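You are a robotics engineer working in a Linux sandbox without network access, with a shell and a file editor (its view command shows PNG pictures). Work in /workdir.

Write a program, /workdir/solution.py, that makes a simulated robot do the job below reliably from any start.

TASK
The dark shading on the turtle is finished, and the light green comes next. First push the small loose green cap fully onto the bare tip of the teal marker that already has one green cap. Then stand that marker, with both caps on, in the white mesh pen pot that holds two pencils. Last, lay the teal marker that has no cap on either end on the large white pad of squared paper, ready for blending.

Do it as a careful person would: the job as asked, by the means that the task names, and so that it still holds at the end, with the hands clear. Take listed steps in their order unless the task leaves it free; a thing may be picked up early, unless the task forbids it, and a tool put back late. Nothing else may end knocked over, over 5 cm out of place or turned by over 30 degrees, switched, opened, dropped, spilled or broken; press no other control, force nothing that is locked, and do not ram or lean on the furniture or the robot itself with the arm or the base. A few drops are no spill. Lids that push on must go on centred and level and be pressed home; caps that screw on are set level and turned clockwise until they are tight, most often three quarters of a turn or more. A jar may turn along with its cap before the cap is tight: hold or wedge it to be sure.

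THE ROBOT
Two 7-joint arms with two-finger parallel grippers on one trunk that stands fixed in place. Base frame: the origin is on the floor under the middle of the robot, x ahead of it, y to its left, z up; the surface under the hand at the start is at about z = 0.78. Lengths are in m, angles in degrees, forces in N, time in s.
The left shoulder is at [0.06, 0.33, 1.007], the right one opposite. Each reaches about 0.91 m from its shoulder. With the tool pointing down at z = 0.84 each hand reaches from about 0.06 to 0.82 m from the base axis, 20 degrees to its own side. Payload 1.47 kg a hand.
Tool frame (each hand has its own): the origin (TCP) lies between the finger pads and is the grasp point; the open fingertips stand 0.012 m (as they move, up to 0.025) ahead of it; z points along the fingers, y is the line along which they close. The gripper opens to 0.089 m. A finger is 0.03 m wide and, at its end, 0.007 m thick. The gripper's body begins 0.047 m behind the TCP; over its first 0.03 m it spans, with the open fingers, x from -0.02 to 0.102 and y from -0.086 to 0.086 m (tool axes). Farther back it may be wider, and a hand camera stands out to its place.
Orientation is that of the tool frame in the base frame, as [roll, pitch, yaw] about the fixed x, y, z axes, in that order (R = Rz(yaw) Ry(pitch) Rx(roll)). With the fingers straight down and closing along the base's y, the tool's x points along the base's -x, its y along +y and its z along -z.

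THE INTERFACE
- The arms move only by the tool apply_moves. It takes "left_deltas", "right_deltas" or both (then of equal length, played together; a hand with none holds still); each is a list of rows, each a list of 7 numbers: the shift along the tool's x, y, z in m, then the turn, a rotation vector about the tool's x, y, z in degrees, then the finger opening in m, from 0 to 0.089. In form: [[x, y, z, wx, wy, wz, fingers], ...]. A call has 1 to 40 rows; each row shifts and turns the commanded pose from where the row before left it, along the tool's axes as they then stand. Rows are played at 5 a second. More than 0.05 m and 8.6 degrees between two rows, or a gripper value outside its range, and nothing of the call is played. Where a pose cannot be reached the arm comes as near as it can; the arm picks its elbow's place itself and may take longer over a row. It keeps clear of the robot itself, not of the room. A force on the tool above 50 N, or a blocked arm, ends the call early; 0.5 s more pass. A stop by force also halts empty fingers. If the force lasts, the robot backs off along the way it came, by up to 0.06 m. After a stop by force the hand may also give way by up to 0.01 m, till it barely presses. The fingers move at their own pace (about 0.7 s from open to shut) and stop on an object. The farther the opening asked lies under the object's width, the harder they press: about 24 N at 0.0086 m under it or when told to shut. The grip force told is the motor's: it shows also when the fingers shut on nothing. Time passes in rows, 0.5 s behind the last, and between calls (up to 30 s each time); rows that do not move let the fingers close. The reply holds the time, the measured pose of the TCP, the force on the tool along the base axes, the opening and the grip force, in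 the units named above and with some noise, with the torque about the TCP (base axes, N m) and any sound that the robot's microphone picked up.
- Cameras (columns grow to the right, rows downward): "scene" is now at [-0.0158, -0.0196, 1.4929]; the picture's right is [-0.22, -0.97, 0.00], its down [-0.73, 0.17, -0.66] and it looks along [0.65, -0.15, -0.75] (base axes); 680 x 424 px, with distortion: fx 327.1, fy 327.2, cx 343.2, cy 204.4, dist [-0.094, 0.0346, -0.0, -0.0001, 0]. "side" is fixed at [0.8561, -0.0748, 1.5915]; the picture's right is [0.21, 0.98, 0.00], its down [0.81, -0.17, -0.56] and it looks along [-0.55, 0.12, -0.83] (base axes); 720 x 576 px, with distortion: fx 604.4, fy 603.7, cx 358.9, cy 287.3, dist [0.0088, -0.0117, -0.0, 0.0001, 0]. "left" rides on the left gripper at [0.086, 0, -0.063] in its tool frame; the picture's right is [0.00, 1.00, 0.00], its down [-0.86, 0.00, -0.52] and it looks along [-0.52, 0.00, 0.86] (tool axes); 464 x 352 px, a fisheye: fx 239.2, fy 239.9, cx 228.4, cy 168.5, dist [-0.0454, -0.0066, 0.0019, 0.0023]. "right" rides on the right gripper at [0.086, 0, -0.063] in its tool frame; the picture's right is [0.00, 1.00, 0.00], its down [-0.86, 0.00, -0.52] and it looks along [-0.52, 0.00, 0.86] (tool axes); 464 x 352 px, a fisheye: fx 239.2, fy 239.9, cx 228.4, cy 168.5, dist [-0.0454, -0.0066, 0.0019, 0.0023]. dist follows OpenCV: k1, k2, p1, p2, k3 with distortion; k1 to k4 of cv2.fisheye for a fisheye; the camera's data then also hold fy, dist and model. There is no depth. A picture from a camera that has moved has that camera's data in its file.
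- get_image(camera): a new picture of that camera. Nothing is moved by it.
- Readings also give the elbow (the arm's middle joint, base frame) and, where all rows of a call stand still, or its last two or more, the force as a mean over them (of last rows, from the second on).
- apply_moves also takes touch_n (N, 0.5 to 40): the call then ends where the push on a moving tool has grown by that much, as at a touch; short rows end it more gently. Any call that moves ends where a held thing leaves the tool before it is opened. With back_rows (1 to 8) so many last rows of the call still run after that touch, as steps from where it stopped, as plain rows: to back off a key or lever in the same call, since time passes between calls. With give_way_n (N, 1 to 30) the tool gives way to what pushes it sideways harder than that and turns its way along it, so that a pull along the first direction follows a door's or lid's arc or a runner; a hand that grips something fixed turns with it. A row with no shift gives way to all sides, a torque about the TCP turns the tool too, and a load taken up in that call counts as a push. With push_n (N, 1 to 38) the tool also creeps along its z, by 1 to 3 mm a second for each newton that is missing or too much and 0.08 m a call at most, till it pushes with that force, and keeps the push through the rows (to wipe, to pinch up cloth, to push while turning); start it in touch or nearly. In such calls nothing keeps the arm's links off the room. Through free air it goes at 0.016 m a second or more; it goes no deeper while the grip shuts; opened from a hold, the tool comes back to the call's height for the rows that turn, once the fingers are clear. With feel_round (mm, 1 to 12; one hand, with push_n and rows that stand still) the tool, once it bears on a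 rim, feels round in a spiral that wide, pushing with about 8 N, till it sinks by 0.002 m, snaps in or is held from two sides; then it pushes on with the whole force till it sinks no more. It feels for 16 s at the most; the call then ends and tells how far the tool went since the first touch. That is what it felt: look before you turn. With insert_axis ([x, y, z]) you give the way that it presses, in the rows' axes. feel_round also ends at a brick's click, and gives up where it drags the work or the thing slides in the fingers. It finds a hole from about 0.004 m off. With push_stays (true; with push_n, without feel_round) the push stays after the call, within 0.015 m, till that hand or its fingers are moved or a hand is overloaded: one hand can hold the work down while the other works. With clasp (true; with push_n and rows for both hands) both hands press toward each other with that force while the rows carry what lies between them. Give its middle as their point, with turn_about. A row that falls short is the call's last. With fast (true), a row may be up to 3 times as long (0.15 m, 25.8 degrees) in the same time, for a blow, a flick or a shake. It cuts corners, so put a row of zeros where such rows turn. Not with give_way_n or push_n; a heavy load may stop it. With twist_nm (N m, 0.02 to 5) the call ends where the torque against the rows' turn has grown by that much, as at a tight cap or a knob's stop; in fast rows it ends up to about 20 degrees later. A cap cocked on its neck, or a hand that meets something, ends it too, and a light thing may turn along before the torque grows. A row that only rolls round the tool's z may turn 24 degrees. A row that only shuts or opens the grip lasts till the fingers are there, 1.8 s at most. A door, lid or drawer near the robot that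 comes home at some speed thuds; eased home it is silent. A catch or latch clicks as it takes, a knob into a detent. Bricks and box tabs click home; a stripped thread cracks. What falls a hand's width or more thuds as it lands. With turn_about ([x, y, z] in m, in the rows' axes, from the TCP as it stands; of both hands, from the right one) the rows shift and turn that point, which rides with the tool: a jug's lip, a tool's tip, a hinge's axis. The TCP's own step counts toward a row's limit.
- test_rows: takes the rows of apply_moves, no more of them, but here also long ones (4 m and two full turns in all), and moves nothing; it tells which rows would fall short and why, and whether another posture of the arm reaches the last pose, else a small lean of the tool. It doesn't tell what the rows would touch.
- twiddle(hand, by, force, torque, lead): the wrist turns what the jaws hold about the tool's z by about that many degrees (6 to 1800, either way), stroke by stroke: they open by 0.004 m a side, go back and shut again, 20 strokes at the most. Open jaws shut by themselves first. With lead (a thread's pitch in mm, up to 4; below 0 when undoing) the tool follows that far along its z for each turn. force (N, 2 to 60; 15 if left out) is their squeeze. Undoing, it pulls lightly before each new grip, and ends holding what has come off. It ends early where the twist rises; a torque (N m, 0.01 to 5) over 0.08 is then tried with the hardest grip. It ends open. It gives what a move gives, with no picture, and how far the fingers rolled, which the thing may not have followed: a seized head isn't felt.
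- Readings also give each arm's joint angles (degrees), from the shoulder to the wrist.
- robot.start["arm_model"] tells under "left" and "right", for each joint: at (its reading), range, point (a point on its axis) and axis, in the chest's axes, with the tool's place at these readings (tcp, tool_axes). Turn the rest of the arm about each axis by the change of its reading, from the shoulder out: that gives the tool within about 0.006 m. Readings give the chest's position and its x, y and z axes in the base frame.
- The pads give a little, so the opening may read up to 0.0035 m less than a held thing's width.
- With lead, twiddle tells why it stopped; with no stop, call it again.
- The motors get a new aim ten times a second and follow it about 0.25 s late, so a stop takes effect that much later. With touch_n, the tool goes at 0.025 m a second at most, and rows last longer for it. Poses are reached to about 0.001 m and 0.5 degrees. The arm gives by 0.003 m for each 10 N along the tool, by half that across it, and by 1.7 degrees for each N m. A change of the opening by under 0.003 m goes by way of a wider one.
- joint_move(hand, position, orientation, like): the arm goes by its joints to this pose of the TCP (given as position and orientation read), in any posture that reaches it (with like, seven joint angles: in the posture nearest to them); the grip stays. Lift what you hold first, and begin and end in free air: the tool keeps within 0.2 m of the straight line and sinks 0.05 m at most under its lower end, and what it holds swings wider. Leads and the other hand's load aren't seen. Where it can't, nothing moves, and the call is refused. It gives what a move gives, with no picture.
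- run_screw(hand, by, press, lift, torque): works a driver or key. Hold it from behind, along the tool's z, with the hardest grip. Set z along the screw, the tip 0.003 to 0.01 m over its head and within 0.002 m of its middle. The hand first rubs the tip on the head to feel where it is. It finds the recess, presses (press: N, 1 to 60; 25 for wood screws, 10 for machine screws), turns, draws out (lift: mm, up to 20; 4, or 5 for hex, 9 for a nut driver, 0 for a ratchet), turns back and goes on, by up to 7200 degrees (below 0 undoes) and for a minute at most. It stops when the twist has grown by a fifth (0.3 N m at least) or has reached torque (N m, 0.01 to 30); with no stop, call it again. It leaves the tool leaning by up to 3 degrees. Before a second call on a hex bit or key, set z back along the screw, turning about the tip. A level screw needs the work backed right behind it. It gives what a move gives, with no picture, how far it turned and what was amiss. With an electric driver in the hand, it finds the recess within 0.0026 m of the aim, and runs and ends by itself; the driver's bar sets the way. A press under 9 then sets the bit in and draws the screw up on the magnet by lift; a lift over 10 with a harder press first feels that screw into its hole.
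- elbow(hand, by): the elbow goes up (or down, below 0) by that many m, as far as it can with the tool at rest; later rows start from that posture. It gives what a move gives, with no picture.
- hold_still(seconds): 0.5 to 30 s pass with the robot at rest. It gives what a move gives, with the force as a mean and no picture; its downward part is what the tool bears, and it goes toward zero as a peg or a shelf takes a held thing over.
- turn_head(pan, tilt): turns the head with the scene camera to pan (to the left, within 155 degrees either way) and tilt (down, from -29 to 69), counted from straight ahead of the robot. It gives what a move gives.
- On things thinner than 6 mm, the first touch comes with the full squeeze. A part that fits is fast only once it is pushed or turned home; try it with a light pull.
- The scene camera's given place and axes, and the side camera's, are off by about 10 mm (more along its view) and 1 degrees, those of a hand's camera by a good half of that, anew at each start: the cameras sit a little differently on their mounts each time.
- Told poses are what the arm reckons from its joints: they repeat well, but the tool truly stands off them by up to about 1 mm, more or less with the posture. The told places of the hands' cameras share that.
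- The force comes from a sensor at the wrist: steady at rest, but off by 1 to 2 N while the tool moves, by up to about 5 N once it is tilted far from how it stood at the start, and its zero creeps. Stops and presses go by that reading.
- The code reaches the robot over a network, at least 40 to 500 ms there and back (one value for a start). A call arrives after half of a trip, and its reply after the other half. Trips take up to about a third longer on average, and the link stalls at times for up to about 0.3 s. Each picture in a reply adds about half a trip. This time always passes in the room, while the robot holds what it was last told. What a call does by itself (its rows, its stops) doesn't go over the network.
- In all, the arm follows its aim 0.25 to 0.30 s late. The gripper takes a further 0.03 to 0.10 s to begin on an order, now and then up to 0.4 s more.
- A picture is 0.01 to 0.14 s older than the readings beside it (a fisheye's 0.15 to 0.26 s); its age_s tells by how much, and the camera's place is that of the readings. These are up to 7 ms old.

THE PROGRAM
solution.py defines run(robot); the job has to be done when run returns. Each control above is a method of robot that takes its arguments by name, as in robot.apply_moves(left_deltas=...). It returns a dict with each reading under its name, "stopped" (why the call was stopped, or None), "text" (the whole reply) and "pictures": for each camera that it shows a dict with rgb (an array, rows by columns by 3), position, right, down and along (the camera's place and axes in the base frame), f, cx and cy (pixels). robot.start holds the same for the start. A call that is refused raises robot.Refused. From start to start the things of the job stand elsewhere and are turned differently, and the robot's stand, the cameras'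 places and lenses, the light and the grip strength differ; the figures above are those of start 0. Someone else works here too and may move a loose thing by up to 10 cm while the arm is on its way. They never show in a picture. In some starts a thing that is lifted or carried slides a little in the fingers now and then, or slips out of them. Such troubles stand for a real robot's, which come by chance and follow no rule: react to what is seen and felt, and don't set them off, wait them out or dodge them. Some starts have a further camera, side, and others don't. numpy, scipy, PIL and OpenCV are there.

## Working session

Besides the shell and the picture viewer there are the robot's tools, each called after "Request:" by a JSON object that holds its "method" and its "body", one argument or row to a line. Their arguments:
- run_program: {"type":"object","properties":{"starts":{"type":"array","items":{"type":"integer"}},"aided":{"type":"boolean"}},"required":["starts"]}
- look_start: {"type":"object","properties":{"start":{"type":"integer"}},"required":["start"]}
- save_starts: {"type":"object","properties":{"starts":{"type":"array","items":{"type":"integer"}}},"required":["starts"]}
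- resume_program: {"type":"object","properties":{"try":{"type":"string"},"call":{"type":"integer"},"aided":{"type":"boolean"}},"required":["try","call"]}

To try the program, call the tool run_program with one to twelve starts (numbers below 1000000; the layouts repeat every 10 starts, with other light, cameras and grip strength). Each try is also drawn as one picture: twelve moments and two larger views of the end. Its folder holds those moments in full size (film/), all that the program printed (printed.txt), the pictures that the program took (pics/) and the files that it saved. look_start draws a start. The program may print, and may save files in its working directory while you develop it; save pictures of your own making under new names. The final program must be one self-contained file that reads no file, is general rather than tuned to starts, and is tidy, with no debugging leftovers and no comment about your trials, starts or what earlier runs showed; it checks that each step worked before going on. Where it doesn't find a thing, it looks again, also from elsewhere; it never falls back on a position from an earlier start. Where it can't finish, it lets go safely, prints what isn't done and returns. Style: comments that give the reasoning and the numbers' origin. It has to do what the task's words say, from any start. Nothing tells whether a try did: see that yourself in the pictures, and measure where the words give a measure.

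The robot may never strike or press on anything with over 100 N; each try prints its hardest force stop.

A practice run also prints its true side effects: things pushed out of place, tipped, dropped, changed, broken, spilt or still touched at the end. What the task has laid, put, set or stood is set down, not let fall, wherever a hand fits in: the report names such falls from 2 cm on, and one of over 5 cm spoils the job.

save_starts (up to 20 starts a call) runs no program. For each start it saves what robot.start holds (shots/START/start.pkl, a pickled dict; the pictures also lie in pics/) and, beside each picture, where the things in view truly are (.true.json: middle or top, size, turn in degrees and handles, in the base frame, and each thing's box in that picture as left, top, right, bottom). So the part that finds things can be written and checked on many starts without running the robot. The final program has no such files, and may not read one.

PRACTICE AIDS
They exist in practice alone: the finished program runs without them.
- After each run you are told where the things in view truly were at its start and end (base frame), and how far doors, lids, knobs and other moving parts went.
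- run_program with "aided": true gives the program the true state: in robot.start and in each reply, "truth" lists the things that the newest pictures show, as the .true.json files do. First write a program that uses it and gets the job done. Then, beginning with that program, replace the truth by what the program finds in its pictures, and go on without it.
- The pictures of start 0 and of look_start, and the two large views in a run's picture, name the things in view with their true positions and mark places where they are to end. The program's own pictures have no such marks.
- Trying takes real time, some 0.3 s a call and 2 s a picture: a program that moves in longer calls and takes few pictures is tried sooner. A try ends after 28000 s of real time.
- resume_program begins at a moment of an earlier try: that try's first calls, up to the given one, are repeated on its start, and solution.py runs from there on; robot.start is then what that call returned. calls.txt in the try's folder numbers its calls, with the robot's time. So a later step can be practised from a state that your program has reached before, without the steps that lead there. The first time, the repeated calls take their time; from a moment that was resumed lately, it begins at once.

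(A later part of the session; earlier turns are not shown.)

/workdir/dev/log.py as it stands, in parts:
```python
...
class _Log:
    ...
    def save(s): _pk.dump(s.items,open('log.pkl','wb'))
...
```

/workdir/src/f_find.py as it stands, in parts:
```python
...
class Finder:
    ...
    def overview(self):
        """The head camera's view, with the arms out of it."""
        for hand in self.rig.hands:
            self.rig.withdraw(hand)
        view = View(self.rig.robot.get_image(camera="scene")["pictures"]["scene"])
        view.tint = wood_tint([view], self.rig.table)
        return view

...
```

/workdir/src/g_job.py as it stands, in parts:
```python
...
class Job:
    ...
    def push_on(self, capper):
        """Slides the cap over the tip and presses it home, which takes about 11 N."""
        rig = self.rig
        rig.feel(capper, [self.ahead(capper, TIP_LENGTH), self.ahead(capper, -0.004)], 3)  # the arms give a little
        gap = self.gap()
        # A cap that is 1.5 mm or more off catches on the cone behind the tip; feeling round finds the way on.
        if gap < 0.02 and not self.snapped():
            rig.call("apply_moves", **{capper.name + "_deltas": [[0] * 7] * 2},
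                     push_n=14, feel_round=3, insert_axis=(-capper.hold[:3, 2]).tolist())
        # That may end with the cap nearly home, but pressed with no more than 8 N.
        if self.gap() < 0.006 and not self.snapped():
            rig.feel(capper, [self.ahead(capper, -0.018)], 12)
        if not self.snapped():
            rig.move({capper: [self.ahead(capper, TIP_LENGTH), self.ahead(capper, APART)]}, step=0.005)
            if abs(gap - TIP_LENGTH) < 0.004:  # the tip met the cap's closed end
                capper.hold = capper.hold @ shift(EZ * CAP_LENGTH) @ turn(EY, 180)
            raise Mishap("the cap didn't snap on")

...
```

Request:
{"method": "run_program", "body": {
  "starts": [3310,3321,3332,3343,3354,3365,3376,3387,3398,3409,3418,3424],
  "aided": false
}}

```text
start 3310: the program ran to its end; ended at 217 s after 88 calls; force stops 0; side effects: none; picture: runs/025_start3310/film.png
truly, at the start (base frame, m): dark green marker middle [0.622, 0.178, 0.786], turned -126.0 degrees; pen pot top [0.315, -0.197, 0.784], turned -129.0 degrees; light green marker middle [0.36, 0.115, 0.786], turned 0.0 degrees; grid paper pad middle [0.543, -0.082, 0.782], turned 90.0 degrees; pencil middle [0.308, -0.213, 0.857], turned -129.0 degrees; pencil middle [0.3, -0.207, 0.857], turned -129.0 degrees; dark green brush tip cap middle [0.42, -0.08, 0.797], turned -90.0 degrees; pen pot middle [0.315, -0.197, 0.829], turned -129.0 degrees; turtle card strip middle [0.549, -0.115, 0.784], its own corners [[0.638, -0.178, 0.784], [0.512, -0.012, 0.784], [0.459, -0.051, 0.784], [0.585, -0.218, 0.784]], 100% lying open; dark green fine tip cap middle [0.559, 0.222, 0.787], turned 54.0 degrees; white card panel middle [0.548, -0.295, 0.78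], its own corners [[0.48, -0.25, 0.78], [0.483, -0.345, 0.78], [0.616, -0.34, 0.78], [0.613, -0.245, 0.78]], 100% lying open; thanks stamp middle [0.645, 0.335, 0.789], turned -82.0 degrees; stamp scrubber middle [0.525, 0.44, 0.786], turned -88.0 degrees; green card strip middle [0.54, -0.41, 0.78], its own corners [[0.488, -0.375, 0.78], [0.483, -0.435, 0.78], [0.592, -0.445, 0.78], [0.597, -0.385, 0.78]], 100% lying open; square punch lever middle [0.754, -0.3, 0.833], turned to -0.0 degrees (shut 0.0, open 20.0); flower stamp middle [0.65, 0.425, 0.789], turned -100.0 degrees
truly, at the end (base frame, m): dark green marker middle [0.332, -0.211, 0.878], turned -39.0 degrees; pen pot top [0.315, -0.197, 0.784], turned -129.0 degrees; light green marker middle [0.571, -0.051, 0.79], turned 34.0 degrees; grid paper pad middle [0.543, -0.082, 0.782], turned 90.0 degrees; spray button middle [0.53, 0.575, 0.892], slid to -0.0 (shut 0.0, open 0.006); stamp cleaner spray middle [0.53, 0.575, 0.83], turned -90.0 degrees; dotted embossing plate middle [0.525, -0.575, 0.783], turned -88.0 degrees; gift box lid middle [0.525, 0.74, 0.816], turned -84.0 degrees; stamp scrubber middle [0.525, 0.44, 0.786], turned -88.0 degrees; gift box middle [0.525, 0.74, 0.8], turned -84.0 degrees; dark green brush tip cap middle [0.332, -0.211, 0.925], turned -129.0 degrees; green card strip middle [0.54, -0.41, 0.78], its own corners [[0.488, -0.375, 0.78], [0.483, -0.435, 0.78], [0.592, -0.445, 0.78], [0.597, -0.385, 0.78]], 100% lying open; pencil middle [0.308, -0.213, 0.857], turned -129.0 degrees; pencil middle [0.3, -0.207, 0.857], turned -129.0 degrees; star stamp middle [0.645, 0.505, 0.789], turned -70.0 degrees; pen pot middle [0.315, -0.197, 0.829], turned -129.0 degrees
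truly, parts that move: square punch lever turns from 0 (shut) to 20 (open) degrees: -0 at the start, -0 to -0 on the way, -0 at the end; spray button slides from 0 (shut) to 6 (open) mm: -0 at the start, -0 to -0 on the way, -0 at the end; square punch ram slides from 0 (shut) to 8 (open) mm: -0 at the start, -0 to -0 on the way, -0 at the end; turtle stamp case lid turns from 0 (shut) to 178 (open) degrees: -0 at the start, -0 to -0 on the way, -0 at the end
The job is done.

start 3321: the program ran to its end; ended at 237 s after 89 calls; force stops 0; side effects: none; picture: runs/025_start3321/film.png
truly, at the start (base frame, m): dark green marker middle [0.672, 0.228, 0.786], turned -126.0 degrees; pen pot top [0.402, -0.113, 0.784], turned -4.0 degrees; light green marker middle [0.41, 0.165, 0.786], turned 0.0 degrees; grid paper pad middle [0.612, -0.093, 0.782], turned -88.0 degrees; pencil middle [0.418, -0.119, 0.857], turned -3.0 degrees; pencil middle [0.419, -0.109, 0.857], turned -4.0 degrees; pen pot middle [0.402, -0.113, 0.829], turned -4.0 degrees; dark green brush tip cap middle [0.47, -0.03, 0.797], turned -90.0 degrees; white card panel middle [0.598, -0.245, 0.78], its own corners [[0.53, -0.2, 0.78], [0.533, -0.295, 0.78], [0.666, -0.29, 0.78], [0.663, -0.195, 0.78]], 100% lying open; turtle card strip middle [0.605, -0.061, 0.784], its own corners [[0.513, -0.001, 0.784], [0.646, -0.162, 0.784], [0.697, -0.12, 0.784], [0.564, 0.041, 0.784]], 100% lying open; dark green fine tip cap middle [0.609, 0.272, 0.787], turned 54.0 degrees; green card strip middle [0.59, -0.36, 0.78], its own corners [[0.538, -0.325, 0.78], [0.533, -0.385, 0.78], [0.642, -0.395, 0.78], [0.647, -0.335, 0.78]], 100% lying open; stamp scrubber middle [0.575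, 0.49, 0.786], turned -88.0 degrees; thanks stamp middle [0.695, 0.385, 0.789], turned -82.0 degrees
truly, at the end (base frame, m): dark green marker middle [0.404, -0.088, 0.878], turned -90.0 degrees; pen pot top [0.402, -0.113, 0.784], turned -4.0 degrees; light green marker middle [0.567, -0.107, 0.79], turned 42.0 degrees; grid paper pad middle [0.612, -0.093, 0.782], turned -88.0 degrees; spray button middle [0.58, 0.625, 0.892], slid to -0.0 (shut 0.0, open 0.006); stamp cleaner spray middle [0.58, 0.625, 0.83], turned -90.0 degrees; dotted embossing plate middle [0.575, -0.525, 0.783], turned -88.0 degrees; stamp scrubber middle [0.575, 0.49, 0.786], turned -88.0 degrees; gift box lid middle [0.575, 0.79, 0.816], turned -84.0 degrees; gift box middle [0.575, 0.79, 0.8], turned -84.0 degrees
truly, parts that move: spray button slides from 0 (shut) to 6 (open) mm: -0 at the start, -0 to -0 on the way, -0 at the end; square punch ram slides from 0 (shut) to 8 (open) mm: -0 at the start, -0 to -0 on the way, -0 at the end; square punch lever turns from 0 (shut) to 20 (open) degrees: -0 at the start, -0 to -0 on the way, -0 at the end; turtle stamp case lid turns from 0 (shut) to 178 (open) degrees: -0 at the start, -0 to -0 on the way, -0 at the end
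The job is done.

start 3332: the program ran to its end; ended at 217 s after 87 calls; force stops 0; side effects: none; picture: runs/025_start3332/film.png
truly, at the start (base frame, m): dark green marker middle [0.722, 0.228, 0.786], turned -126.0 degrees; pen pot top [0.379, -0.388, 0.784], turned -137.0 degrees; light green marker middle [0.46, 0.165, 0.786], turned 0.0 degrees; grid paper pad middle [0.666, -0.161, 0.782], turned 108.0 degrees; spray button middle [0.63, 0.625, 0.892], slid to -0.0 (shut 0.0, open 0.006); stamp cleaner spray middle [0.63, 0.625, 0.83], turned -90.0 degrees; pencil middle [0.363, -0.396, 0.857], turned -136.0 degrees; dark green brush tip cap middle [0.52, -0.03, 0.797], turned -90.0 degrees; pencil middle [0.37, -0.403, 0.857], turned -137.0 degrees; pen pot middle [0.379, -0.388, 0.829], turned -137.0 degrees; gift box lid middle [0.625, 0.79, 0.816], turned -84.0 degrees; gift box middle [0.625, 0.79, 0.8], turned -84.0 degrees; white card panel middle [0.648, -0.245, 0.78], its own corners [[0.58, -0.2, 0.78], [0.583, -0.295, 0.78], [0.716, -0.29, 0.78], [0.713, -0.195, 0.78]], 100% lying open; stamp scrubber middle [0.625, 0.49, 0.786], turned -88.0 degrees; turtle card strip middle [0.682, -0.19, 0.784], its own corners [[0.787, -0.222, 0.784], [0.615, -0.104, 0.784], [0.577, -0.158, 0.784], [0.749, -0.277, 0.784]], 100% lying open; green card strip middle [0.64, -0.36, 0.78], its own corners [[0.588, -0.325, 0.78], [0.583, -0.385, 0.78], [0.692, -0.395, 0.78], [0.697, -0.335, 0.78]], 100% lying open
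truly, at the end (base frame, m): dark green marker middle [0.366, -0.37, 0.878], turned -135.0 degrees; pen pot top [0.379, -0.388, 0.784], turned -137.0 degrees; light green marker middle [0.708, -0.135, 0.79], turned -122.0 degrees; grid paper pad middle [0.666, -0.161, 0.782], turned 108.0 degrees; dark green brush tip cap middle [0.366, -0.37, 0.925], turned -135.0 degrees; pencil middle [0.37, -0.403, 0.857], turned -137.0 degrees; pencil middle [0.363, -0.396, 0.857], turned -136.0 degrees; pen pot middle [0.379, -0.388, 0.829], turned -137.0 degrees; dark green fine tip cap middle [0.366, -0.37, 0.801], turned 45.0 degrees; spray button middle [0.63, 0.625, 0.892], slid to -0.0 (shut 0.0, open 0.006); stamp cleaner spray middle [0.63, 0.625, 0.83], turned -90.0 degrees; dotted embossing plate middle [0.625, -0.525, 0.783], turned -88.0 degrees; stamp scrubber middle [0.625, 0.49, 0.786], turned -88.0 degrees
truly, parts that move: spray button slides from 0 (shut) to 6 (open) mm: -0 at the start, -0 to -0 on the way, -0 at the end; square punch ram slides from 0 (shut) to 8 (open) mm: -0 at the start, -0 to -0 on the way, -0 at the end; square punch lever turns from 0 (shut) to 20 (open) degrees: -0 at the start, -0 to -0 on the way, -0 at the end; turtle stamp case lid turns from 0 (shut) to 178 (open) degrees: -0 at the start, -0 to -0 on the way, -0 at the end
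The job is done.

start 3343: the program ran to its end; ended at 223 s after 89 calls; force stops 0; side effects: none; picture: runs/025_start3343/film.png
truly, at the start (base frame, m): dark green marker middle [0.671, 0.278, 0.786], turned -126.0 degrees; pen pot top [0.467, -0.246, 0.784], turned -1.0 degrees; light green marker middle [0.41, 0.215, 0.786], turned 0.0 degrees; grid paper pad middle [0.604, 0.0, 0.782], turned -3.0 degrees; pencil middle [0.484, -0.241, 0.857], turned -2.0 degrees; pencil middle [0.483, -0.252, 0.857], turned -1.0 degrees; pen pot middle [0.467, -0.246, 0.829], turned -1.0 degrees; dark green brush tip cap middle [0.47, 0.02, 0.797], turned -90.0 degrees; turtle card strip middle [0.571, -0.004, 0.784], its own corners [[0.503, -0.09, 0.784], [0.676, 0.027, 0.784], [0.639, 0.082, 0.784], [0.466, -0.035, 0.784]], 100% lying open; white card panel middle [0.598, -0.195, 0.78], its own corners [[0.53, -0.15, 0.78], [0.533, -0.245, 0.78], [0.666, -0.24, 0.78], [0.663, -0.145, 0.78]], 100% lying open; spray button middle [0.58, 0.675, 0.892], slid to -0.0 (shut 0.0, open 0.006); green card strip middle [0.59, -0.31, 0.78], its own corners [[0.538, -0.275, 0.78], [0.533, -0.335, 0.78], [0.642, -0.345, 0.78], [0.647, -0.285, 0.78]], 100% lying open; stamp cleaner spray middle [0.58, 0.675, 0.83], turned -90.0 degrees; square punch lever middle [0.804, -0.2, 0.833], turned to -0.0 degrees (shut 0.0, open 20.0); stamp scrubber middle [0.575, 0.54, 0.786], turned -88.0 degrees; square punch middle [0.805, -0.2, 0.803], turned -90.0 degrees
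truly, at the end (base frame, m): dark green marker middle [0.467, -0.218, 0.878], turned 87.0 degrees; pen pot top [0.467, -0.246, 0.784], turned -1.0 degrees; light green marker middle [0.64, -0.027, 0.79], turned -54.0 degrees; grid paper pad middle [0.604, 0.0, 0.782], turned -3.0 degrees; spray button middle [0.58, 0.675, 0.892], slid to -0.0 (shut 0.0, open 0.006); stamp cleaner spray middle [0.58, 0.675, 0.83], turned -90.0 degrees; stamp scrubber middle [0.575, 0.54, 0.786], turned -88.0 degrees; dotted embossing plate middle [0.575, -0.475, 0.783], turned -88.0 degrees; dark green brush tip cap middle [0.467, -0.218, 0.925], turned 177.0 degrees; pencil middle [0.483, -0.251, 0.857], turned -1.0 degrees; pencil middle [0.484, -0.241, 0.857], turned -2.0 degrees; pen pot middle [0.467, -0.246, 0.829], turned -1.0 degrees; gift box lid middle [0.575, 0.84, 0.816], turned -84.0 degrees
truly, parts that move: spray button slides from 0 (shut) to 6 (open) mm: -0 at the start, -0 to -0 on the way, -0 at the end; square punch lever turns from 0 (shut) to 20 (open) degrees: -0 at the start, -0 to -0 on the way, -0 at the end; square punch ram slides from 0 (shut) to 8 (open) mm: -0 at the start, -0 to -0 on the way, -0 at the end; turtle stamp case lid turns from 0 (shut) to 178 (open) degrees: -0 at the start, -0 to -0 on the way, -0 at the end
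The job is done.

start 3354: the program ran to its end; ended at 209 s after 87 calls; force stops 0; side effects: none; picture: runs/025_start3354/film.png
truly, at the start (base frame, m): dark green marker middle [0.722, 0.228, 0.786], turned -126.0 degrees; pen pot top [0.378, -0.079, 0.784], turned -62.0 degrees; light green marker middle [0.46, 0.165, 0.786], turned 0.0 degrees; grid paper pad middle [0.65, -0.008, 0.782], turned -92.0 degrees; pencil middle [0.381, -0.096, 0.857], turned -61.0 degrees; pencil middle [0.391, -0.091, 0.857], turned -62.0 degrees; pen pot middle [0.378, -0.079, 0.829], turned -62.0 degrees; spray button middle [0.63, 0.625, 0.892], slid to -0.0 (shut 0.0, open 0.006); dark green brush tip cap middle [0.52, -0.03, 0.797], turned -90.0 degrees; stamp cleaner spray middle [0.63, 0.625, 0.83], turned -90.0 degrees; gift box lid middle [0.625, 0.79, 0.816], turned -84.0 degrees; stamp scrubber middle [0.625, 0.49, 0.786], turned -88.0 degrees; gift box middle [0.625, 0.79, 0.8], turned -84.0 degrees; turtle card strip middle [0.645, 0.025, 0.784], its own corners [[0.558, 0.091, 0.784], [0.678, -0.08, 0.784], [0.732, -0.042, 0.784], [0.612, 0.129, 0.784]], 100% lying open; white card panel middle [0.648, -0.245, 0.78], its own corners [[0.58, -0.2, 0.78], [0.583, -0.295, 0.78], [0.716, -0.29, 0.78], [0.713, -0.195, 0.78]], 100% lying open
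truly, at the end (base frame, m): dark green marker middle [0.399, -0.067, 0.878], turned -60.0 degrees; pen pot top [0.378, -0.079, 0.784], turned -62.0 degrees; light green marker middle [0.602, -0.01, 0.79], turned 33.0 degrees; grid paper pad middle [0.65, -0.008, 0.782], turned -92.0 degrees; spray button middle [0.63, 0.625, 0.892], slid to -0.0 (shut 0.0, open 0.006); stamp cleaner spray middle [0.63, 0.625, 0.83], turned -90.0 degrees; dotted embossing plate middle [0.625, -0.525, 0.783], turned -88.0 degrees; stamp scrubber middle [0.625, 0.49, 0.786], turned -88.0 degrees
truly, parts that move: spray button slides from 0 (shut) to 6 (open) mm: -0 at the start, -0 to -0 on the way, -0 at the end; square punch ram slides from 0 (shut) to 8 (open) mm: -0 at the start, -0 to -0 on the way, -0 at the end; square punch lever turns from 0 (shut) to 20 (open) degrees: -0 at the start, -0 to -0 on the way, -0 at the end; turtle stamp case lid turns from 0 (shut) to 178 (open) degrees: -0 at the start, -0 to -0 on the way, -0 at the end
The job is done.

start 3365: the program ran to its end; ended at 252 s after 100 calls; force stops 0; side effects: none; picture: runs/025_start3365/film.png
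truly, at the start (base frame, m): dark green marker middle [0.622, 0.228, 0.786], turned -126.0 degrees; pen pot top [0.352, -0.26, 0.784], turned 77.0 degrees; light green marker middle [0.36, 0.165, 0.786], turned 0.0 degrees; grid paper pad middle [0.55, -0.101, 0.782], turned 180.0 degrees; pencil middle [0.361, -0.245, 0.857], turned 77.0 degrees; pencil middle [0.351, -0.243, 0.857], turned 76.0 degrees; dark green brush tip cap middle [0.42, -0.03, 0.797], turned -90.0 degrees; pen pot middle [0.352, -0.26, 0.829], turned 77.0 degrees; spray button middle [0.53, 0.625, 0.892], slid to -0.0 (shut 0.0, open 0.006); turtle card strip middle [0.583, -0.095, 0.784], its own corners [[0.647, -0.006, 0.784], [0.479, -0.131, 0.784], [0.519, -0.184, 0.784], [0.686, -0.059, 0.784]], 100% lying open; white card panel middle [0.548, -0.245, 0.78], its own corners [[0.48, -0.2, 0.78], [0.483, -0.295, 0.78], [0.616, -0.29, 0.78], [0.613, -0.195, 0.78]], 100% lying open; stamp cleaner spray middle [0.53, 0.625, 0.83], turned -90.0 degrees; green card strip middle [0.54, -0.36, 0.78], its own corners [[0.488, -0.325, 0.78], [0.483, -0.385, 0.78], [0.592, -0.395, 0.78], [0.597, -0.335, 0.78]], 100% lying open; stamp scrubber middle [0.525, 0.49, 0.786], turned -88.0 degrees; square punch ram middle [0.728, -0.25, 0.814], slid to -0.0 (shut 0.0, open 0.008); gift box lid middle [0.525, 0.79, 0.816], turned -84.0 degrees
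truly, at the end (base frame, m): dark green marker middle [0.375, -0.266, 0.878], turned -105.0 degrees; pen pot top [0.352, -0.26, 0.784], turned 77.0 degrees; light green marker middle [0.543, -0.056, 0.79], turned -55.0 degrees; grid paper pad middle [0.55, -0.101, 0.782], turned 180.0 degrees; spray button middle [0.53, 0.625, 0.892], slid to -0.0 (shut 0.0, open 0.006); stamp cleaner spray middle [0.53, 0.625, 0.83], turned -90.0 degrees; dark green brush tip cap middle [0.375, -0.266, 0.925], turned 165.0 degrees; dotted embossing plate middle [0.525, -0.525, 0.783], turned -88.0 degrees; stamp scrubber middle [0.525, 0.49, 0.786], turned -88.0 degrees; gift box lid middle [0.525, 0.79, 0.816], turned -84.0 degrees; pencil middle [0.361, -0.245, 0.857], turned 77.0 degrees; pencil middle [0.351, -0.243, 0.857], turned 76.0 degrees; pen pot middle [0.352, -0.26, 0.829], turned 77.0 degrees; gift box middle [0.525, 0.79, 0.8], turned -84.0 degrees; dark green fine tip cap middle [0.375, -0.266, 0.801], turned 75.0 degrees; green card strip middle [0.54, -0.36, 0.78], its own corners [[0.488, -0.325, 0.78], [0.483, -0.385, 0.78], [0.592, -0.395, 0.78], [0.597, -0.335, 0.78]], 100% lying open
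truly, parts that move: spray button slides from 0 (shut) to 6 (open) mm: -0 at the start, -0 to -0 on the way, -0 at the end; square punch ram slides from 0 (shut) to 8 (open) mm: -0 at the start, -0 to -0 on the way, -0 at the end; square punch lever turns from 0 (shut) to 20 (open) degrees: -0 at the start, -0 to -0 on the way, -0 at the end; turtle stamp case lid turns from 0 (shut) to 178 (open) degrees: -0 at the start, -0 to -0 on the way, -0 at the end
The job is done.

start 3376: the program ran to its end; ended at 215 s after 92 calls; force stops 0; side effects: none; picture: runs/025_start3376/film.png
truly, at the start (base frame, m): dark green marker middle [0.672, 0.228, 0.786], turned -126.0 degrees; pen pot top [0.438, -0.35, 0.784], turned 109.0 degrees; light green marker middle [0.41, 0.165, 0.786], turned 0.0 degrees; grid paper pad middle [0.647, -0.05, 0.782], turned -2.0 degrees; spray button middle [0.58, 0.625, 0.892], slid to -0.0 (shut 0.0, open 0.006); stamp cleaner spray middle [0.58, 0.625, 0.83], turned -90.0 degrees; gift box lid middle [0.575, 0.79, 0.816], turned -84.0 degrees; pencil middle [0.437, -0.333, 0.857], turned 110.0 degrees; pencil middle [0.427, -0.336, 0.857], turned 109.0 degrees; gift box middle [0.575, 0.79, 0.8], turned -84.0 degrees; pen pot middle [0.438, -0.35, 0.829], turned 109.0 degrees; stamp scrubber middle [0.575, 0.49, 0.786], turned -88.0 degrees; dark green brush tip cap middle [0.47, -0.03, 0.797], turned -90.0 degrees; star stamp middle [0.695, 0.555, 0.789], turned -70.0 degrees; white card panel middle [0.598, -0.245, 0.78], its own corners [[0.53, -0.2, 0.78], [0.533, -0.295, 0.78], [0.666, -0.29, 0.78], [0.663, -0.195, 0.78]], 100% lying open; green card strip middle [0.59, -0.36, 0.78], its own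 corners [[0.538, -0.325, 0.78], [0.533, -0.385, 0.78], [0.642, -0.395, 0.78], [0.647, -0.335, 0.78]], 100% lying open
truly, at the end (base frame, m): dark green marker middle [0.418, -0.357, 0.878], turned -162.0 degrees; pen pot top [0.438, -0.35, 0.784], turned 109.0 degrees; light green marker middle [0.669, -0.081, 0.79], turned -57.0 degrees; grid paper pad middle [0.647, -0.05, 0.782], turned -2.0 degrees; dark green brush tip cap middle [0.418, -0.357, 0.925], turned -162.0 degrees; spray button middle [0.58, 0.625, 0.892], slid to -0.0 (shut 0.0, open 0.006); pencil middle [0.427, -0.336, 0.857], turned 109.0 degrees; pencil middle [0.437, -0.333, 0.857], turned 110.0 degrees; pen pot middle [0.438, -0.35, 0.829], turned 109.0 degrees; dark green fine tip cap middle [0.418, -0.357, 0.801], turned 18.0 degrees; stamp cleaner spray middle [0.58, 0.625, 0.83], turned -90.0 degrees; dotted embossing plate middle [0.575, -0.525, 0.783], turned -88.0 degrees; stamp scrubber middle [0.575, 0.49, 0.786], turned -88.0 degrees; gift box lid middle [0.575, 0.79, 0.816], turned -84.0 degrees; gift box middle [0.575, 0.79, 0.8], turned -84.0 degrees
truly, parts that move: spray button slides from 0 (shut) to 6 (open) mm: -0 at the start, -0 to -0 on the way, -0 at the end; square punch ram slides from 0 (shut) to 8 (open) mm: -0 at the start, -0 to -0 on the way, -0 at the end; square punch lever turns from 0 (shut) to 20 (open) degrees: -0 at the start, -0 to -0 on the way, -0 at the end; turtle stamp case lid turns from 0 (shut) to 178 (open) degrees: -0 at the start, -0 to -0 on the way, -0 at the end
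The job is done.

start 3387: the program ran to its end; ended at 253 s after 97 calls; force stops 0; side effects: none; picture: runs/025_start3387/film.png
truly, at the start (base frame, m): dark green marker middle [0.622, 0.178, 0.786], turned -126.0 degrees; pen pot top [0.367, -0.356, 0.784], turned -31.0 degrees; light green marker middle [0.36, 0.115, 0.786], turned 0.0 degrees; grid paper pad middle [0.553, -0.065, 0.782], turned 76.0 degrees; pencil middle [0.384, -0.36, 0.857], turned -31.0 degrees; dark green fine tip cap middle [0.559, 0.222, 0.787], turned 54.0 degrees; pencil middle [0.378, -0.369, 0.857], turned -31.0 degrees; dark green brush tip cap middle [0.42, -0.08, 0.797], turned -90.0 degrees; pen pot middle [0.367, -0.356, 0.829], turned -31.0 degrees; turtle card strip middle [0.551, -0.098, 0.784], its own corners [[0.622, -0.181, 0.784], [0.54, 0.011, 0.784], [0.479, -0.015, 0.784], [0.562, -0.207, 0.784]], 100% lying open; white card panel middle [0.548, -0.295, 0.78], its own corners [[0.48, -0.25, 0.78], [0.483, -0.345, 0.78], [0.616, -0.34, 0.78], [0.613, -0.245, 0.78]], 100% lying open; thanks stamp middle [0.645, 0.335, 0.789], turned -82.0 degrees; green card strip middle [0.54, -0.41, 0.78], its own corners [[0.488, -0.375, 0.78], [0.483, -0.435, 0.78], [0.592, -0.445, 0.78], [0.597, -0.385, 0.78]], 100% lying open; stamp scrubber middle [0.525, 0.44, 0.786], turned -88.0 degrees; turtle stamp middle [0.744, 0.071, 0.789], turned -40.0 degrees; flower stamp middle [0.65, 0.425, 0.789], turned -100.0 degrees
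truly, at the end (base frame, m): dark green marker middle [0.38, -0.335, 0.878], turned -120.0 degrees; pen pot top [0.367, -0.356, 0.784], turned -31.0 degrees; light green marker middle [0.587, -0.045, 0.79], turned 21.0 degrees; grid paper pad middle [0.553, -0.065, 0.782], turned 76.0 degrees; spray button middle [0.53, 0.575, 0.892], slid to -0.0 (shut 0.0, open 0.006); dark green brush tip cap middle [0.38, -0.335, 0.925], turned -30.0 degrees; pencil middle [0.378, -0.369, 0.857], turned -31.0 degrees; pencil middle [0.384, -0.361, 0.857], turned -32.0 degrees; stamp cleaner spray middle [0.53, 0.575, 0.83], turned -90.0 degrees; pen pot middle [0.367, -0.356, 0.829], turned -31.0 degrees; dotted embossing plate middle [0.525, -0.575, 0.783], turned -88.0 degrees; dark green fine tip cap middle [0.38, -0.335, 0.801], turned 60.0 degrees; gift box lid middle [0.525, 0.74, 0.816], turned -84.0 degrees; stamp scrubber middle [0.525, 0.44, 0.786], turned -88.0 degrees; gift box middle [0.525, 0.74, 0.8], turned -84.0 degrees; green card strip middle [0.54, -0.41, 0.78], its own corners [[0.488, -0.375, 0.78], [0.483, -0.435, 0.78], [0.592, -0.445, 0.78], [0.597, -0.385, 0.78]], 100% lying open
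truly, parts that move: spray button slides from 0 (shut) to 6 (open) mm: -0 at the start, -0 to -0 on the way, -0 at the end; square punch ram slides from 0 (shut) to 8 (open) mm: -0 at the start, -0 to -0 on the way, -0 at the end; square punch lever turns from 0 (shut) to 20 (open) degrees: -0 at the start, -0 to -0 on the way, -0 at the end; embossing machine crank turns from 0 (shut) to 360 (open) degrees: -0 at the start, -0 to -0 on the way, -0 at the end; rubber roller turns from 0 (shut) to 360 (open) degrees: -0 at the start, -0 to -0 on the way, -0 at the end; turtle stamp case lid turns from 0 (shut) to 178 (open) degrees: -0 at the start, -0 to -0 on the way, -0 at the end
The job is done.

start 3398: the program ran to its end; ended at 369 s after 149 calls; force stops 0; side effects: none; picture: runs/025_start3398/film.png
truly, at the start (base frame, m): dark green marker middle [0.722, 0.178, 0.786], turned -126.0 degrees; pen pot top [0.497, -0.145, 0.784], turned 6.0 degrees; light green marker middle [0.46, 0.115, 0.786], turned 0.0 degrees; grid paper pad middle [0.696, -0.008, 0.782], turned -92.0 degrees; pencil middle [0.514, -0.149, 0.857], turned 6.0 degrees; pencil middle [0.513, -0.138, 0.857], turned 6.0 degrees; pen pot middle [0.497, -0.145, 0.829], turned 6.0 degrees; dark green brush tip cap middle [0.52, -0.08, 0.797], turned -90.0 degrees; dark green fine tip cap middle [0.659, 0.222, 0.787], turned 54.0 degrees; white card panel middle [0.648, -0.295, 0.78], its own corners [[0.58, -0.25, 0.78], [0.583, -0.345, 0.78], [0.716, -0.34, 0.78], [0.713, -0.245, 0.78]], 100% lying open; stamp scrubber middle [0.625, 0.44, 0.786], turned -88.0 degrees; thanks stamp middle [0.745, 0.335, 0.789], turned -82.0 degrees; turtle card strip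 middle [0.692, 0.025, 0.784], its own corners [[0.605, 0.092, 0.784], [0.724, -0.08, 0.784], [0.779, -0.042, 0.784], [0.66, 0.13, 0.784]], 100% lying open; spray button middle [0.63, 0.575, 0.892], slid to -0.0 (shut 0.0, open 0.006); green card strip middle [0.64, -0.41, 0.78], its own corners [[0.588, -0.375, 0.78], [0.583, -0.435, 0.78], [0.692, -0.445, 0.78], [0.697, -0.385, 0.78]], 100% lying open; flower stamp middle [0.75, 0.425, 0.789], turned -100.0 degrees
truly, at the end (base frame, m): dark green marker middle [0.497, -0.169, 0.878], turned -174.0 degrees; pen pot top [0.497, -0.145, 0.784], turned 6.0 degrees; light green marker middle [0.655, -0.016, 0.79], turned 33.0 degrees; grid paper pad middle [0.696, -0.008, 0.782], turned -92.0 degrees; spray button middle [0.63, 0.575, 0.892], slid to -0.0 (shut 0.0, open 0.006); stamp cleaner spray middle [0.63, 0.575, 0.83], turned -90.0 degrees; dotted embossing plate middle [0.625, -0.575, 0.783], turned -88.0 degrees; gift box lid middle [0.625, 0.74, 0.816], turned -84.0 degrees; stamp scrubber middle [0.625, 0.44, 0.786], turned -88.0 degrees; gift box middle [0.625, 0.74, 0.8], turned -84.0 degrees
truly, parts that move: spray button slides from 0 (shut) to 6 (open) mm: -0 at the start, -0 to -0 on the way, -0 at the end; square punch ram slides from 0 (shut) to 8 (open) mm: -0 at the start, -0 to -0 on the way, -0 at the end; square punch lever turns from 0 (shut) to 20 (open) degrees: -0 at the start, -0 to -0 on the way, -0 at the end; turtle stamp case lid turns from 0 (shut) to 178 (open) degrees: -0 at the start, -0 to -0 on the way, -0 at the end
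While capping the marker: the loose cap slipped out of the fingers.
While standing it in the pot: the marker with the green cap met something on its way down.
While standing it in the pot: the pictures don't show how the fingers hold their load.
While standing it in the pot: the pictures don't show how the fingers hold their load.
While standing it in the pot: the pictures don't show how the fingers hold their load.
The job is done.

start 3409: the program ran to its end; ended at 268 s after 102 calls; force stops 0; side effects: none; picture: runs/025_start3409/film.png
truly, at the start (base frame, m): dark green marker middle [0.622, 0.178, 0.786], turned -126.0 degrees; pen pot top [0.291, -0.125, 0.784], turned -154.0 degrees; light green marker middle [0.36, 0.115, 0.786], turned 0.0 degrees; grid paper pad middle [0.546, -0.04, 0.782], turned 6.0 degrees; pencil middle [0.278, -0.137, 0.857], turned -155.0 degrees; pencil middle [0.274, -0.127, 0.857], turned -154.0 degrees; pen pot middle [0.291, -0.125, 0.829], turned -154.0 degrees; dark green brush tip cap middle [0.42, -0.08, 0.797], turned -90.0 degrees; white card panel middle [0.548, -0.295, 0.78], its own corners [[0.48, -0.25, 0.78], [0.483, -0.345, 0.78], [0.616, -0.34, 0.78], [0.613, -0.245, 0.78]], 100% lying open; turtle card strip middle [0.514, -0.049, 0.784], its own corners [[0.46, -0.145, 0.784], [0.613, -0.002, 0.784], [0.568, 0.046, 0.784], [0.415, -0.097, 0.784]], 100% lying open; green card strip middle [0.54, -0.41, 0.78], its own corners [[0.488, -0.375, 0.78], [0.483, -0.435, 0.78], [0.592, -0.445, 0.78], [0.597, -0.385, 0.78]], 100% lying open; dark green fine tip cap middle [0.559, 0.222, 0.787], turned 54.0 degrees; square punch lever middle [0.754, -0.3, 0.833], turned to -0.0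 degrees (shut 0.0, open 20.0); square punch middle [0.755, -0.3, 0.803], turned -90.0 degrees
truly, at the end (base frame, m): dark green marker middle [0.302, -0.148, 0.878], turned -156.0 degrees; pen pot top [0.291, -0.125, 0.784], turned -154.0 degrees; light green marker middle [0.58, -0.064, 0.79], turned -49.0 degrees; grid paper pad middle [0.546, -0.04, 0.782], turned 6.0 degrees; spray button middle [0.53, 0.575, 0.892], slid to -0.0 (shut 0.0, open 0.006); stamp cleaner spray middle [0.53, 0.575, 0.83], turned -90.0 degrees; dotted embossing plate middle [0.525, -0.575, 0.783], turned -88.0 degrees; gift box lid middle [0.525, 0.74, 0.816], turned -84.0 degrees; stamp scrubber middle [0.525, 0.44, 0.786], turned -88.0 degrees; gift box middle [0.525, 0.74, 0.8], turned -84.0 degrees; green card strip middle [0.54, -0.41, 0.78], its own corners [[0.488, -0.375, 0.78], [0.483, -0.435, 0.78], [0.592, -0.445, 0.78], [0.597, -0.385, 0.78]], 100% lying open; star stamp middle [0.645, 0.505, 0.789], turned -70.0 degrees; dark green brush tip cap middle [0.302, -0.148, 0.925], turned -156.0 degrees
truly, parts that move: square punch lever turns from 0 (shut) to 20 (open) degrees: -0 at the start, -0 to -0 on the way, -0 at the end; spray button slides from 0 (shut) to 6 (open) mm: -0 at the start, -0 to -0 on the way, -0 at the end; square punch ram slides from 0 (shut) to 8 (open) mm: -0 at the start, -0 to -0 on the way, -0 at the end; embossing machine crank turns from 0 (shut) to 360 (open) degrees: -0 at the start, -0 to -0 on the way, -0 at the end; turtle stamp case lid turns from 0 (shut) to 178 (open) degrees: -0 at the start, -0 to -0 on the way, -0 at the end
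While capping the marker: the fingers missed the loose cap.
The job is done.

start 3418: the program ran to its end; ended at 209 s after 92 calls; force stops 0; side effects: none; picture: runs/025_start3418/film.png
truly, at the start (base frame, m): dark green marker middle [0.722, 0.178, 0.786], turned -126.0 degrees; pen pot top [0.497, -0.145, 0.784], turned 6.0 degrees; light green marker middle [0.46, 0.115, 0.786], turned 0.0 degrees; grid paper pad middle [0.696, -0.008, 0.782], turned -92.0 degrees; pencil middle [0.514, -0.149, 0.857], turned 6.0 degrees; pencil middle [0.513, -0.138, 0.857], turned 6.0 degrees; pen pot middle [0.497, -0.145, 0.829], turned 6.0 degrees; dark green brush tip cap middle [0.52, -0.08, 0.797], turned -90.0 degrees; spray button middle [0.63, 0.575, 0.892], slid to -0.0 (shut 0.0, open 0.006); white card panel middle [0.648, -0.295, 0.78], its own corners [[0.58, -0.25, 0.78], [0.583, -0.345, 0.78], [0.716, -0.34, 0.78], [0.713, -0.245, 0.78]], 100% lying open; stamp cleaner spray middle [0.63, 0.575, 0.83], turned -90.0 degrees; green card strip middle [0.64, -0.41, 0.78], its own corners [[0.588, -0.375, 0.78], [0.583, -0.435, 0.78], [0.692, -0.445, 0.78], [0.697, -0.385, 0.78]], 100% lying open; gift box lid middle [0.625, 0.74, 0.816], turned -84.0 degrees; gift box middle [0.625, 0.74, 0.8], turned -84.0 degrees
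truly, at the end (base frame, m): dark green marker middle [0.492, -0.121, 0.878], turned -174.0 degrees; pen pot top [0.497, -0.145, 0.784], turned 6.0 degrees; light green marker middle [0.65, -0.017, 0.79], turned 37.0 degrees; grid paper pad middle [0.696, -0.008, 0.782], turned -92.0 degrees; spray button middle [0.63, 0.575, 0.892], slid to -0.0 (shut 0.0, open 0.006); stamp cleaner spray middle [0.63, 0.575, 0.83], turned -90.0 degrees; dotted embossing plate middle [0.625, -0.575, 0.783], turned -88.0 degrees; gift box lid middle [0.625, 0.74, 0.816], turned -84.0 degrees; stamp scrubber middle [0.625, 0.44, 0.786], turned -88.0 degrees; gift box middle [0.625, 0.74, 0.8], turned -84.0 degrees
truly, parts that move: spray button slides from 0 (shut) to 6 (open) mm: -0 at the start, -0 to -0 on the way, -0 at the end; square punch ram slides from 0 (shut) to 8 (open) mm: -0 at the start, -0 to -0 on the way, -0 at the end; turtle stamp case lid turns from 0 (shut) to 178 (open) degrees: -0 at the start, -0 to -0 on the way, -0 at the end; square punch lever turns from 0 (shut) to 20 (open) degrees: -0 at the start, -0 to -0 on the way, -0 at the end
The job is done.

start 3424: the program ran to its end; ended at 206 s after 88 calls; force stops 0; side effects: none; picture: runs/025_start3424/film.png
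truly, at the start (base frame, m): dark green marker middle [0.721, 0.228, 0.786], turned -126.0 degrees; pen pot top [0.378, -0.079, 0.784], turned -62.0 degrees; light green marker middle [0.46, 0.165, 0.786], turned 0.0 degrees; grid paper pad middle [0.65, -0.008, 0.782], turned -92.0 degrees; pencil middle [0.381, -0.096, 0.857], turned -61.0 degrees; pencil middle [0.391, -0.091, 0.857], turned -62.0 degrees; pen pot middle [0.378, -0.079, 0.829], turned -62.0 degrees; dark green brush tip cap middle [0.52, -0.03, 0.797], turned -90.0 degrees; dark green fine tip cap middle [0.659, 0.272, 0.787], turned 54.0 degrees; turtle card strip middle [0.645, 0.025, 0.784], its own corners [[0.558, 0.091, 0.784], [0.678, -0.08, 0.784], [0.732, -0.041, 0.784], [0.612, 0.129, 0.784]], 100% lying open; stamp scrubber middle [0.625, 0.49, 0.786], turned -88.0 degrees; white card panel middle [0.648, -0.245, 0.78], its own corners [[0.58, -0.2, 0.78], [0.583, -0.295, 0.78], [0.716, -0.29, 0.78], [0.713, -0.195, 0.78]], 100% lying open; thanks stamp middle [0.745, 0.385, 0.789], turned -82.0 degrees
truly, at the end (base frame, m): dark green marker middle [0.358, -0.093, 0.878], turned -63.0 degrees; pen pot top [0.378, -0.079, 0.784], turned -62.0 degrees; light green marker middle [0.605, -0.01, 0.79], turned 33.0 degrees; grid paper pad middle [0.65, -0.008, 0.782], turned -92.0 degrees; spray button middle [0.63, 0.625, 0.892], slid to -0.0 (shut 0.0, open 0.006); stamp cleaner spray middle [0.63, 0.625, 0.83], turned -90.0 degrees; dotted embossing plate middle [0.625, -0.525, 0.783], turned -88.0 degrees; stamp scrubber middle [0.625, 0.49, 0.786], turned -88.0 degrees
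truly, parts that move: spray button slides from 0 (shut) to 6 (open) mm: -0 at the start, -0 to -0 on the way, -0 at the end; square punch lever turns from 0 (shut) to 20 (open) degrees: -0 at the start, -0 to -0 on the way, -0 at the end; square punch ram slides from 0 (shut) to 8 (open) mm: -0 at the start, -0 to -0 on the way, -0 at the end; turtle stamp case lid turns from 0 (shut) to 178 (open) degrees: -0 at the start, -0 to -0 on the way, -0 at the end
The job is done.
```

```bash
cd /workdir && ls runs/025_start3398/pics/*.png | xargs -n1 basename | tr '\n' ' '; echo; sed -n 60,150p runs/025_start3398/calls.txt | cut -c1-60 | paste - - - - - | sed 's/apply_moves/mv/g; s/get_image/img/g'
```

```text
000_left.png 000_right.png 000_scene.png 000_side.png 005_scene.png 008_left.png 009_right.png 011_left.png 012_right.png 015_left.png 016_right.png 019_left.png 020_right.png 023_right.png 025_left.png 030_right.png 033_left.png 036_left.png 040_left.png 045_right.png 049_right.png 057_right.png 059_right.png 062_right.png 065_right.png 069_right.png 077_left.png 078_right.png 081_left.png 082_right.png 084_left.png 085_right.png 092_left.png 093_right.png 097_right.png 098_right.png 102_left.png 103_right.png 112_right.png 114_right.png 116_right.png 117_right.png 127_right.png 131_left.png 134_left.png 140_left.png 141_left.png 145_right.png 148_left.png 159_right.png 162_right.png 164_right.png 167_right.png 172_right.png 173_right.png 181_right.png 
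60 138.2 s img	61 138.3 s img	62 140.3 s mv	63 140.4 s img	64 140.5 s img
65 142.1 s mv	66 142.2 s img	67 142.3 s img	68 143.9 s mv	69 148.7 s mv
70 152.3 s mv	71 153.7 s mv	72 155.8 s mv	73 155.8 s img	74 156.0 s img
75 160.1 s mv	76 165.4 s mv	77 165.5 s img	78 165.9 s img	79 172.6 s mv
80 178.4 s mv	81 178.5 s img	82 178.8 s img	83 185.6 s mv	84 191.4 s mv
85 194.0 s mv	86 195.3 s mv	87 196.7 s mv	88 202.3 s mv	89 202.4 s img
90 204.0 s mv	91 204.1 s img	92 205.8 s mv	93 205.9 s img	94 206.3 s img
95 213.7 s mv	96 217.6 s mv	97 219.0 s mv	98 221.0 s mv	99 229.7 s mv
100 231.1 s joint_move	101 236.4 s mv	102 236.5 s img	103 242.9 s mv	104 248.2 s mv
105 248.2 s img	106 250.4 s mv	107 255.0 s mv	108 255.1 s img	109 256.6 s mv
110 258.6 s mv	111 265.7 s mv	112 267.2 s elbow	113 267.3 s img	114 267.5 s img
115 273.2 s mv	116 277.7 s mv	117 277.7 s img	118 282.5 s mv	119 287.6 s mv
120 287.6 s img	121 289.0 s mv	122 297.6 s mv	123 301.9 s mv	124 303.4 s mv
125 305.4 s mv	126 312.1 s mv	127 313.5 s joint_move	128 318.0 s mv	129 318.1 s img
130 321.3 s mv	131 321.5 s img	132 329.2 s mv	133 329.3 s img	134 332.5 s mv
135 337.1 s mv	136 337.2 s img	137 338.7 s mv	138 340.6 s mv	139 343.6 s mv
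140 343.7 s img	141 343.9 s img	142 346.4 s mv	143 355.0 s mv	144 356.8 s mv
145 358.2 s mv	146 360.2 s mv	147 362.7 s mv	148 362.8 s img	149 369.3 s mv
```

View /workdir/runs/025_start3398/film.png

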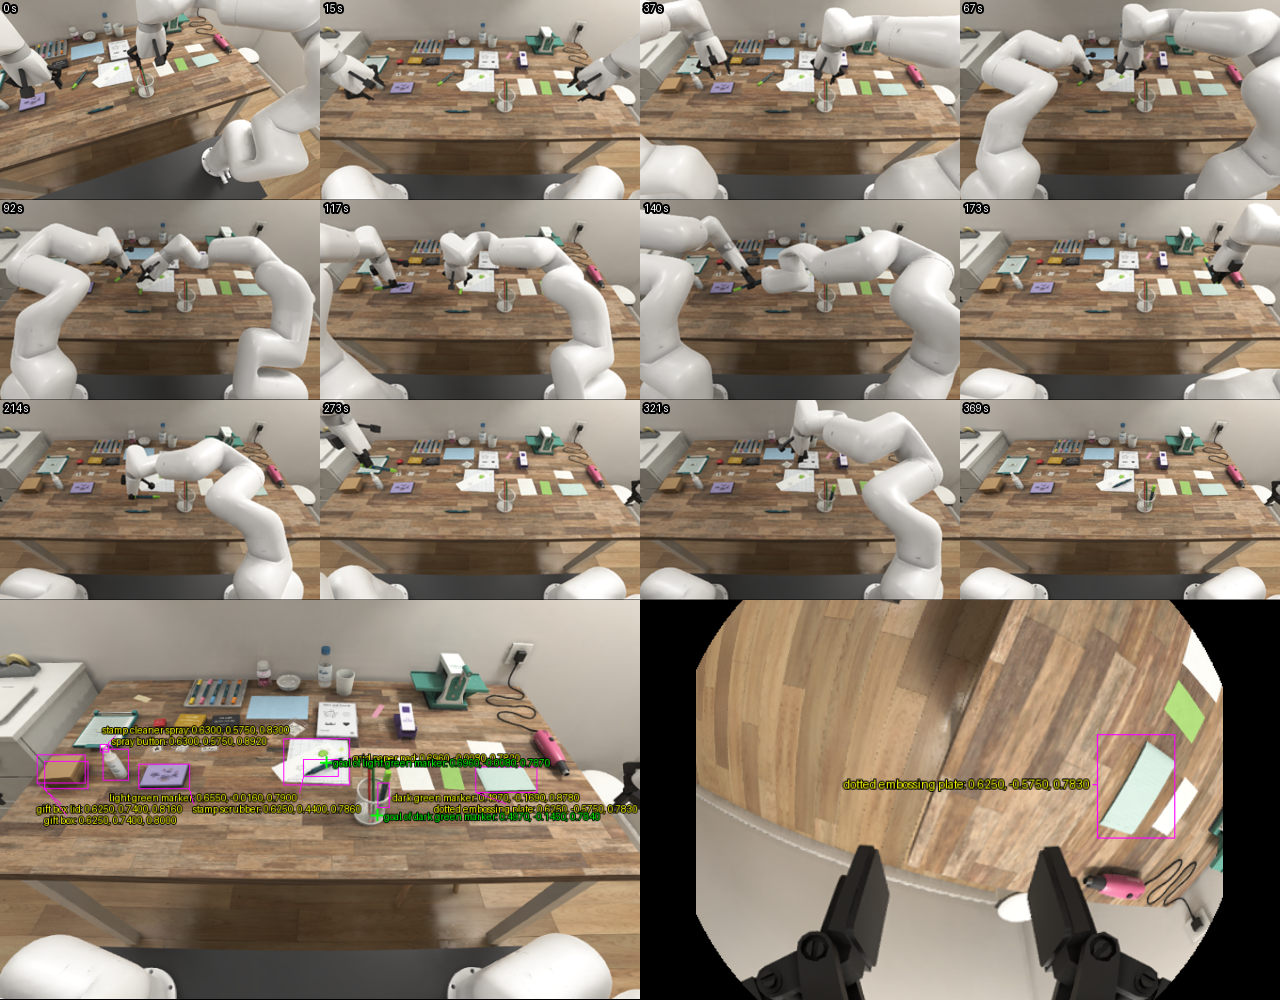

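```bash
cd /workdir && python - <<'E'
from PIL import Image, ImageDraw
import glob,os
fs=[f for f in sorted(glob.glob('runs/025_start3398/pics/*.png')) if os.path.basename(f)[:3] in '065 069 084 085 092 093 097 098 102 103 112 114 116 117 127 131'.split()]
ims=[Image.open(f).convert('RGB').resize((400,304)) for f in fs]
c=4; r=(len(ims)+c-1)//c
o=Image.new('RGB',(400*c,304*r))
for i,(f,im) in enumerate(zip(fs,ims)):
    ImageDraw.Draw(im).text((4,4),os.path.basename(f),fill='yellow'); o.paste(im,((i%c)*400,(i//c)*304))
o.save('/tmp/m.png')
E
```

```text
(no output)
```

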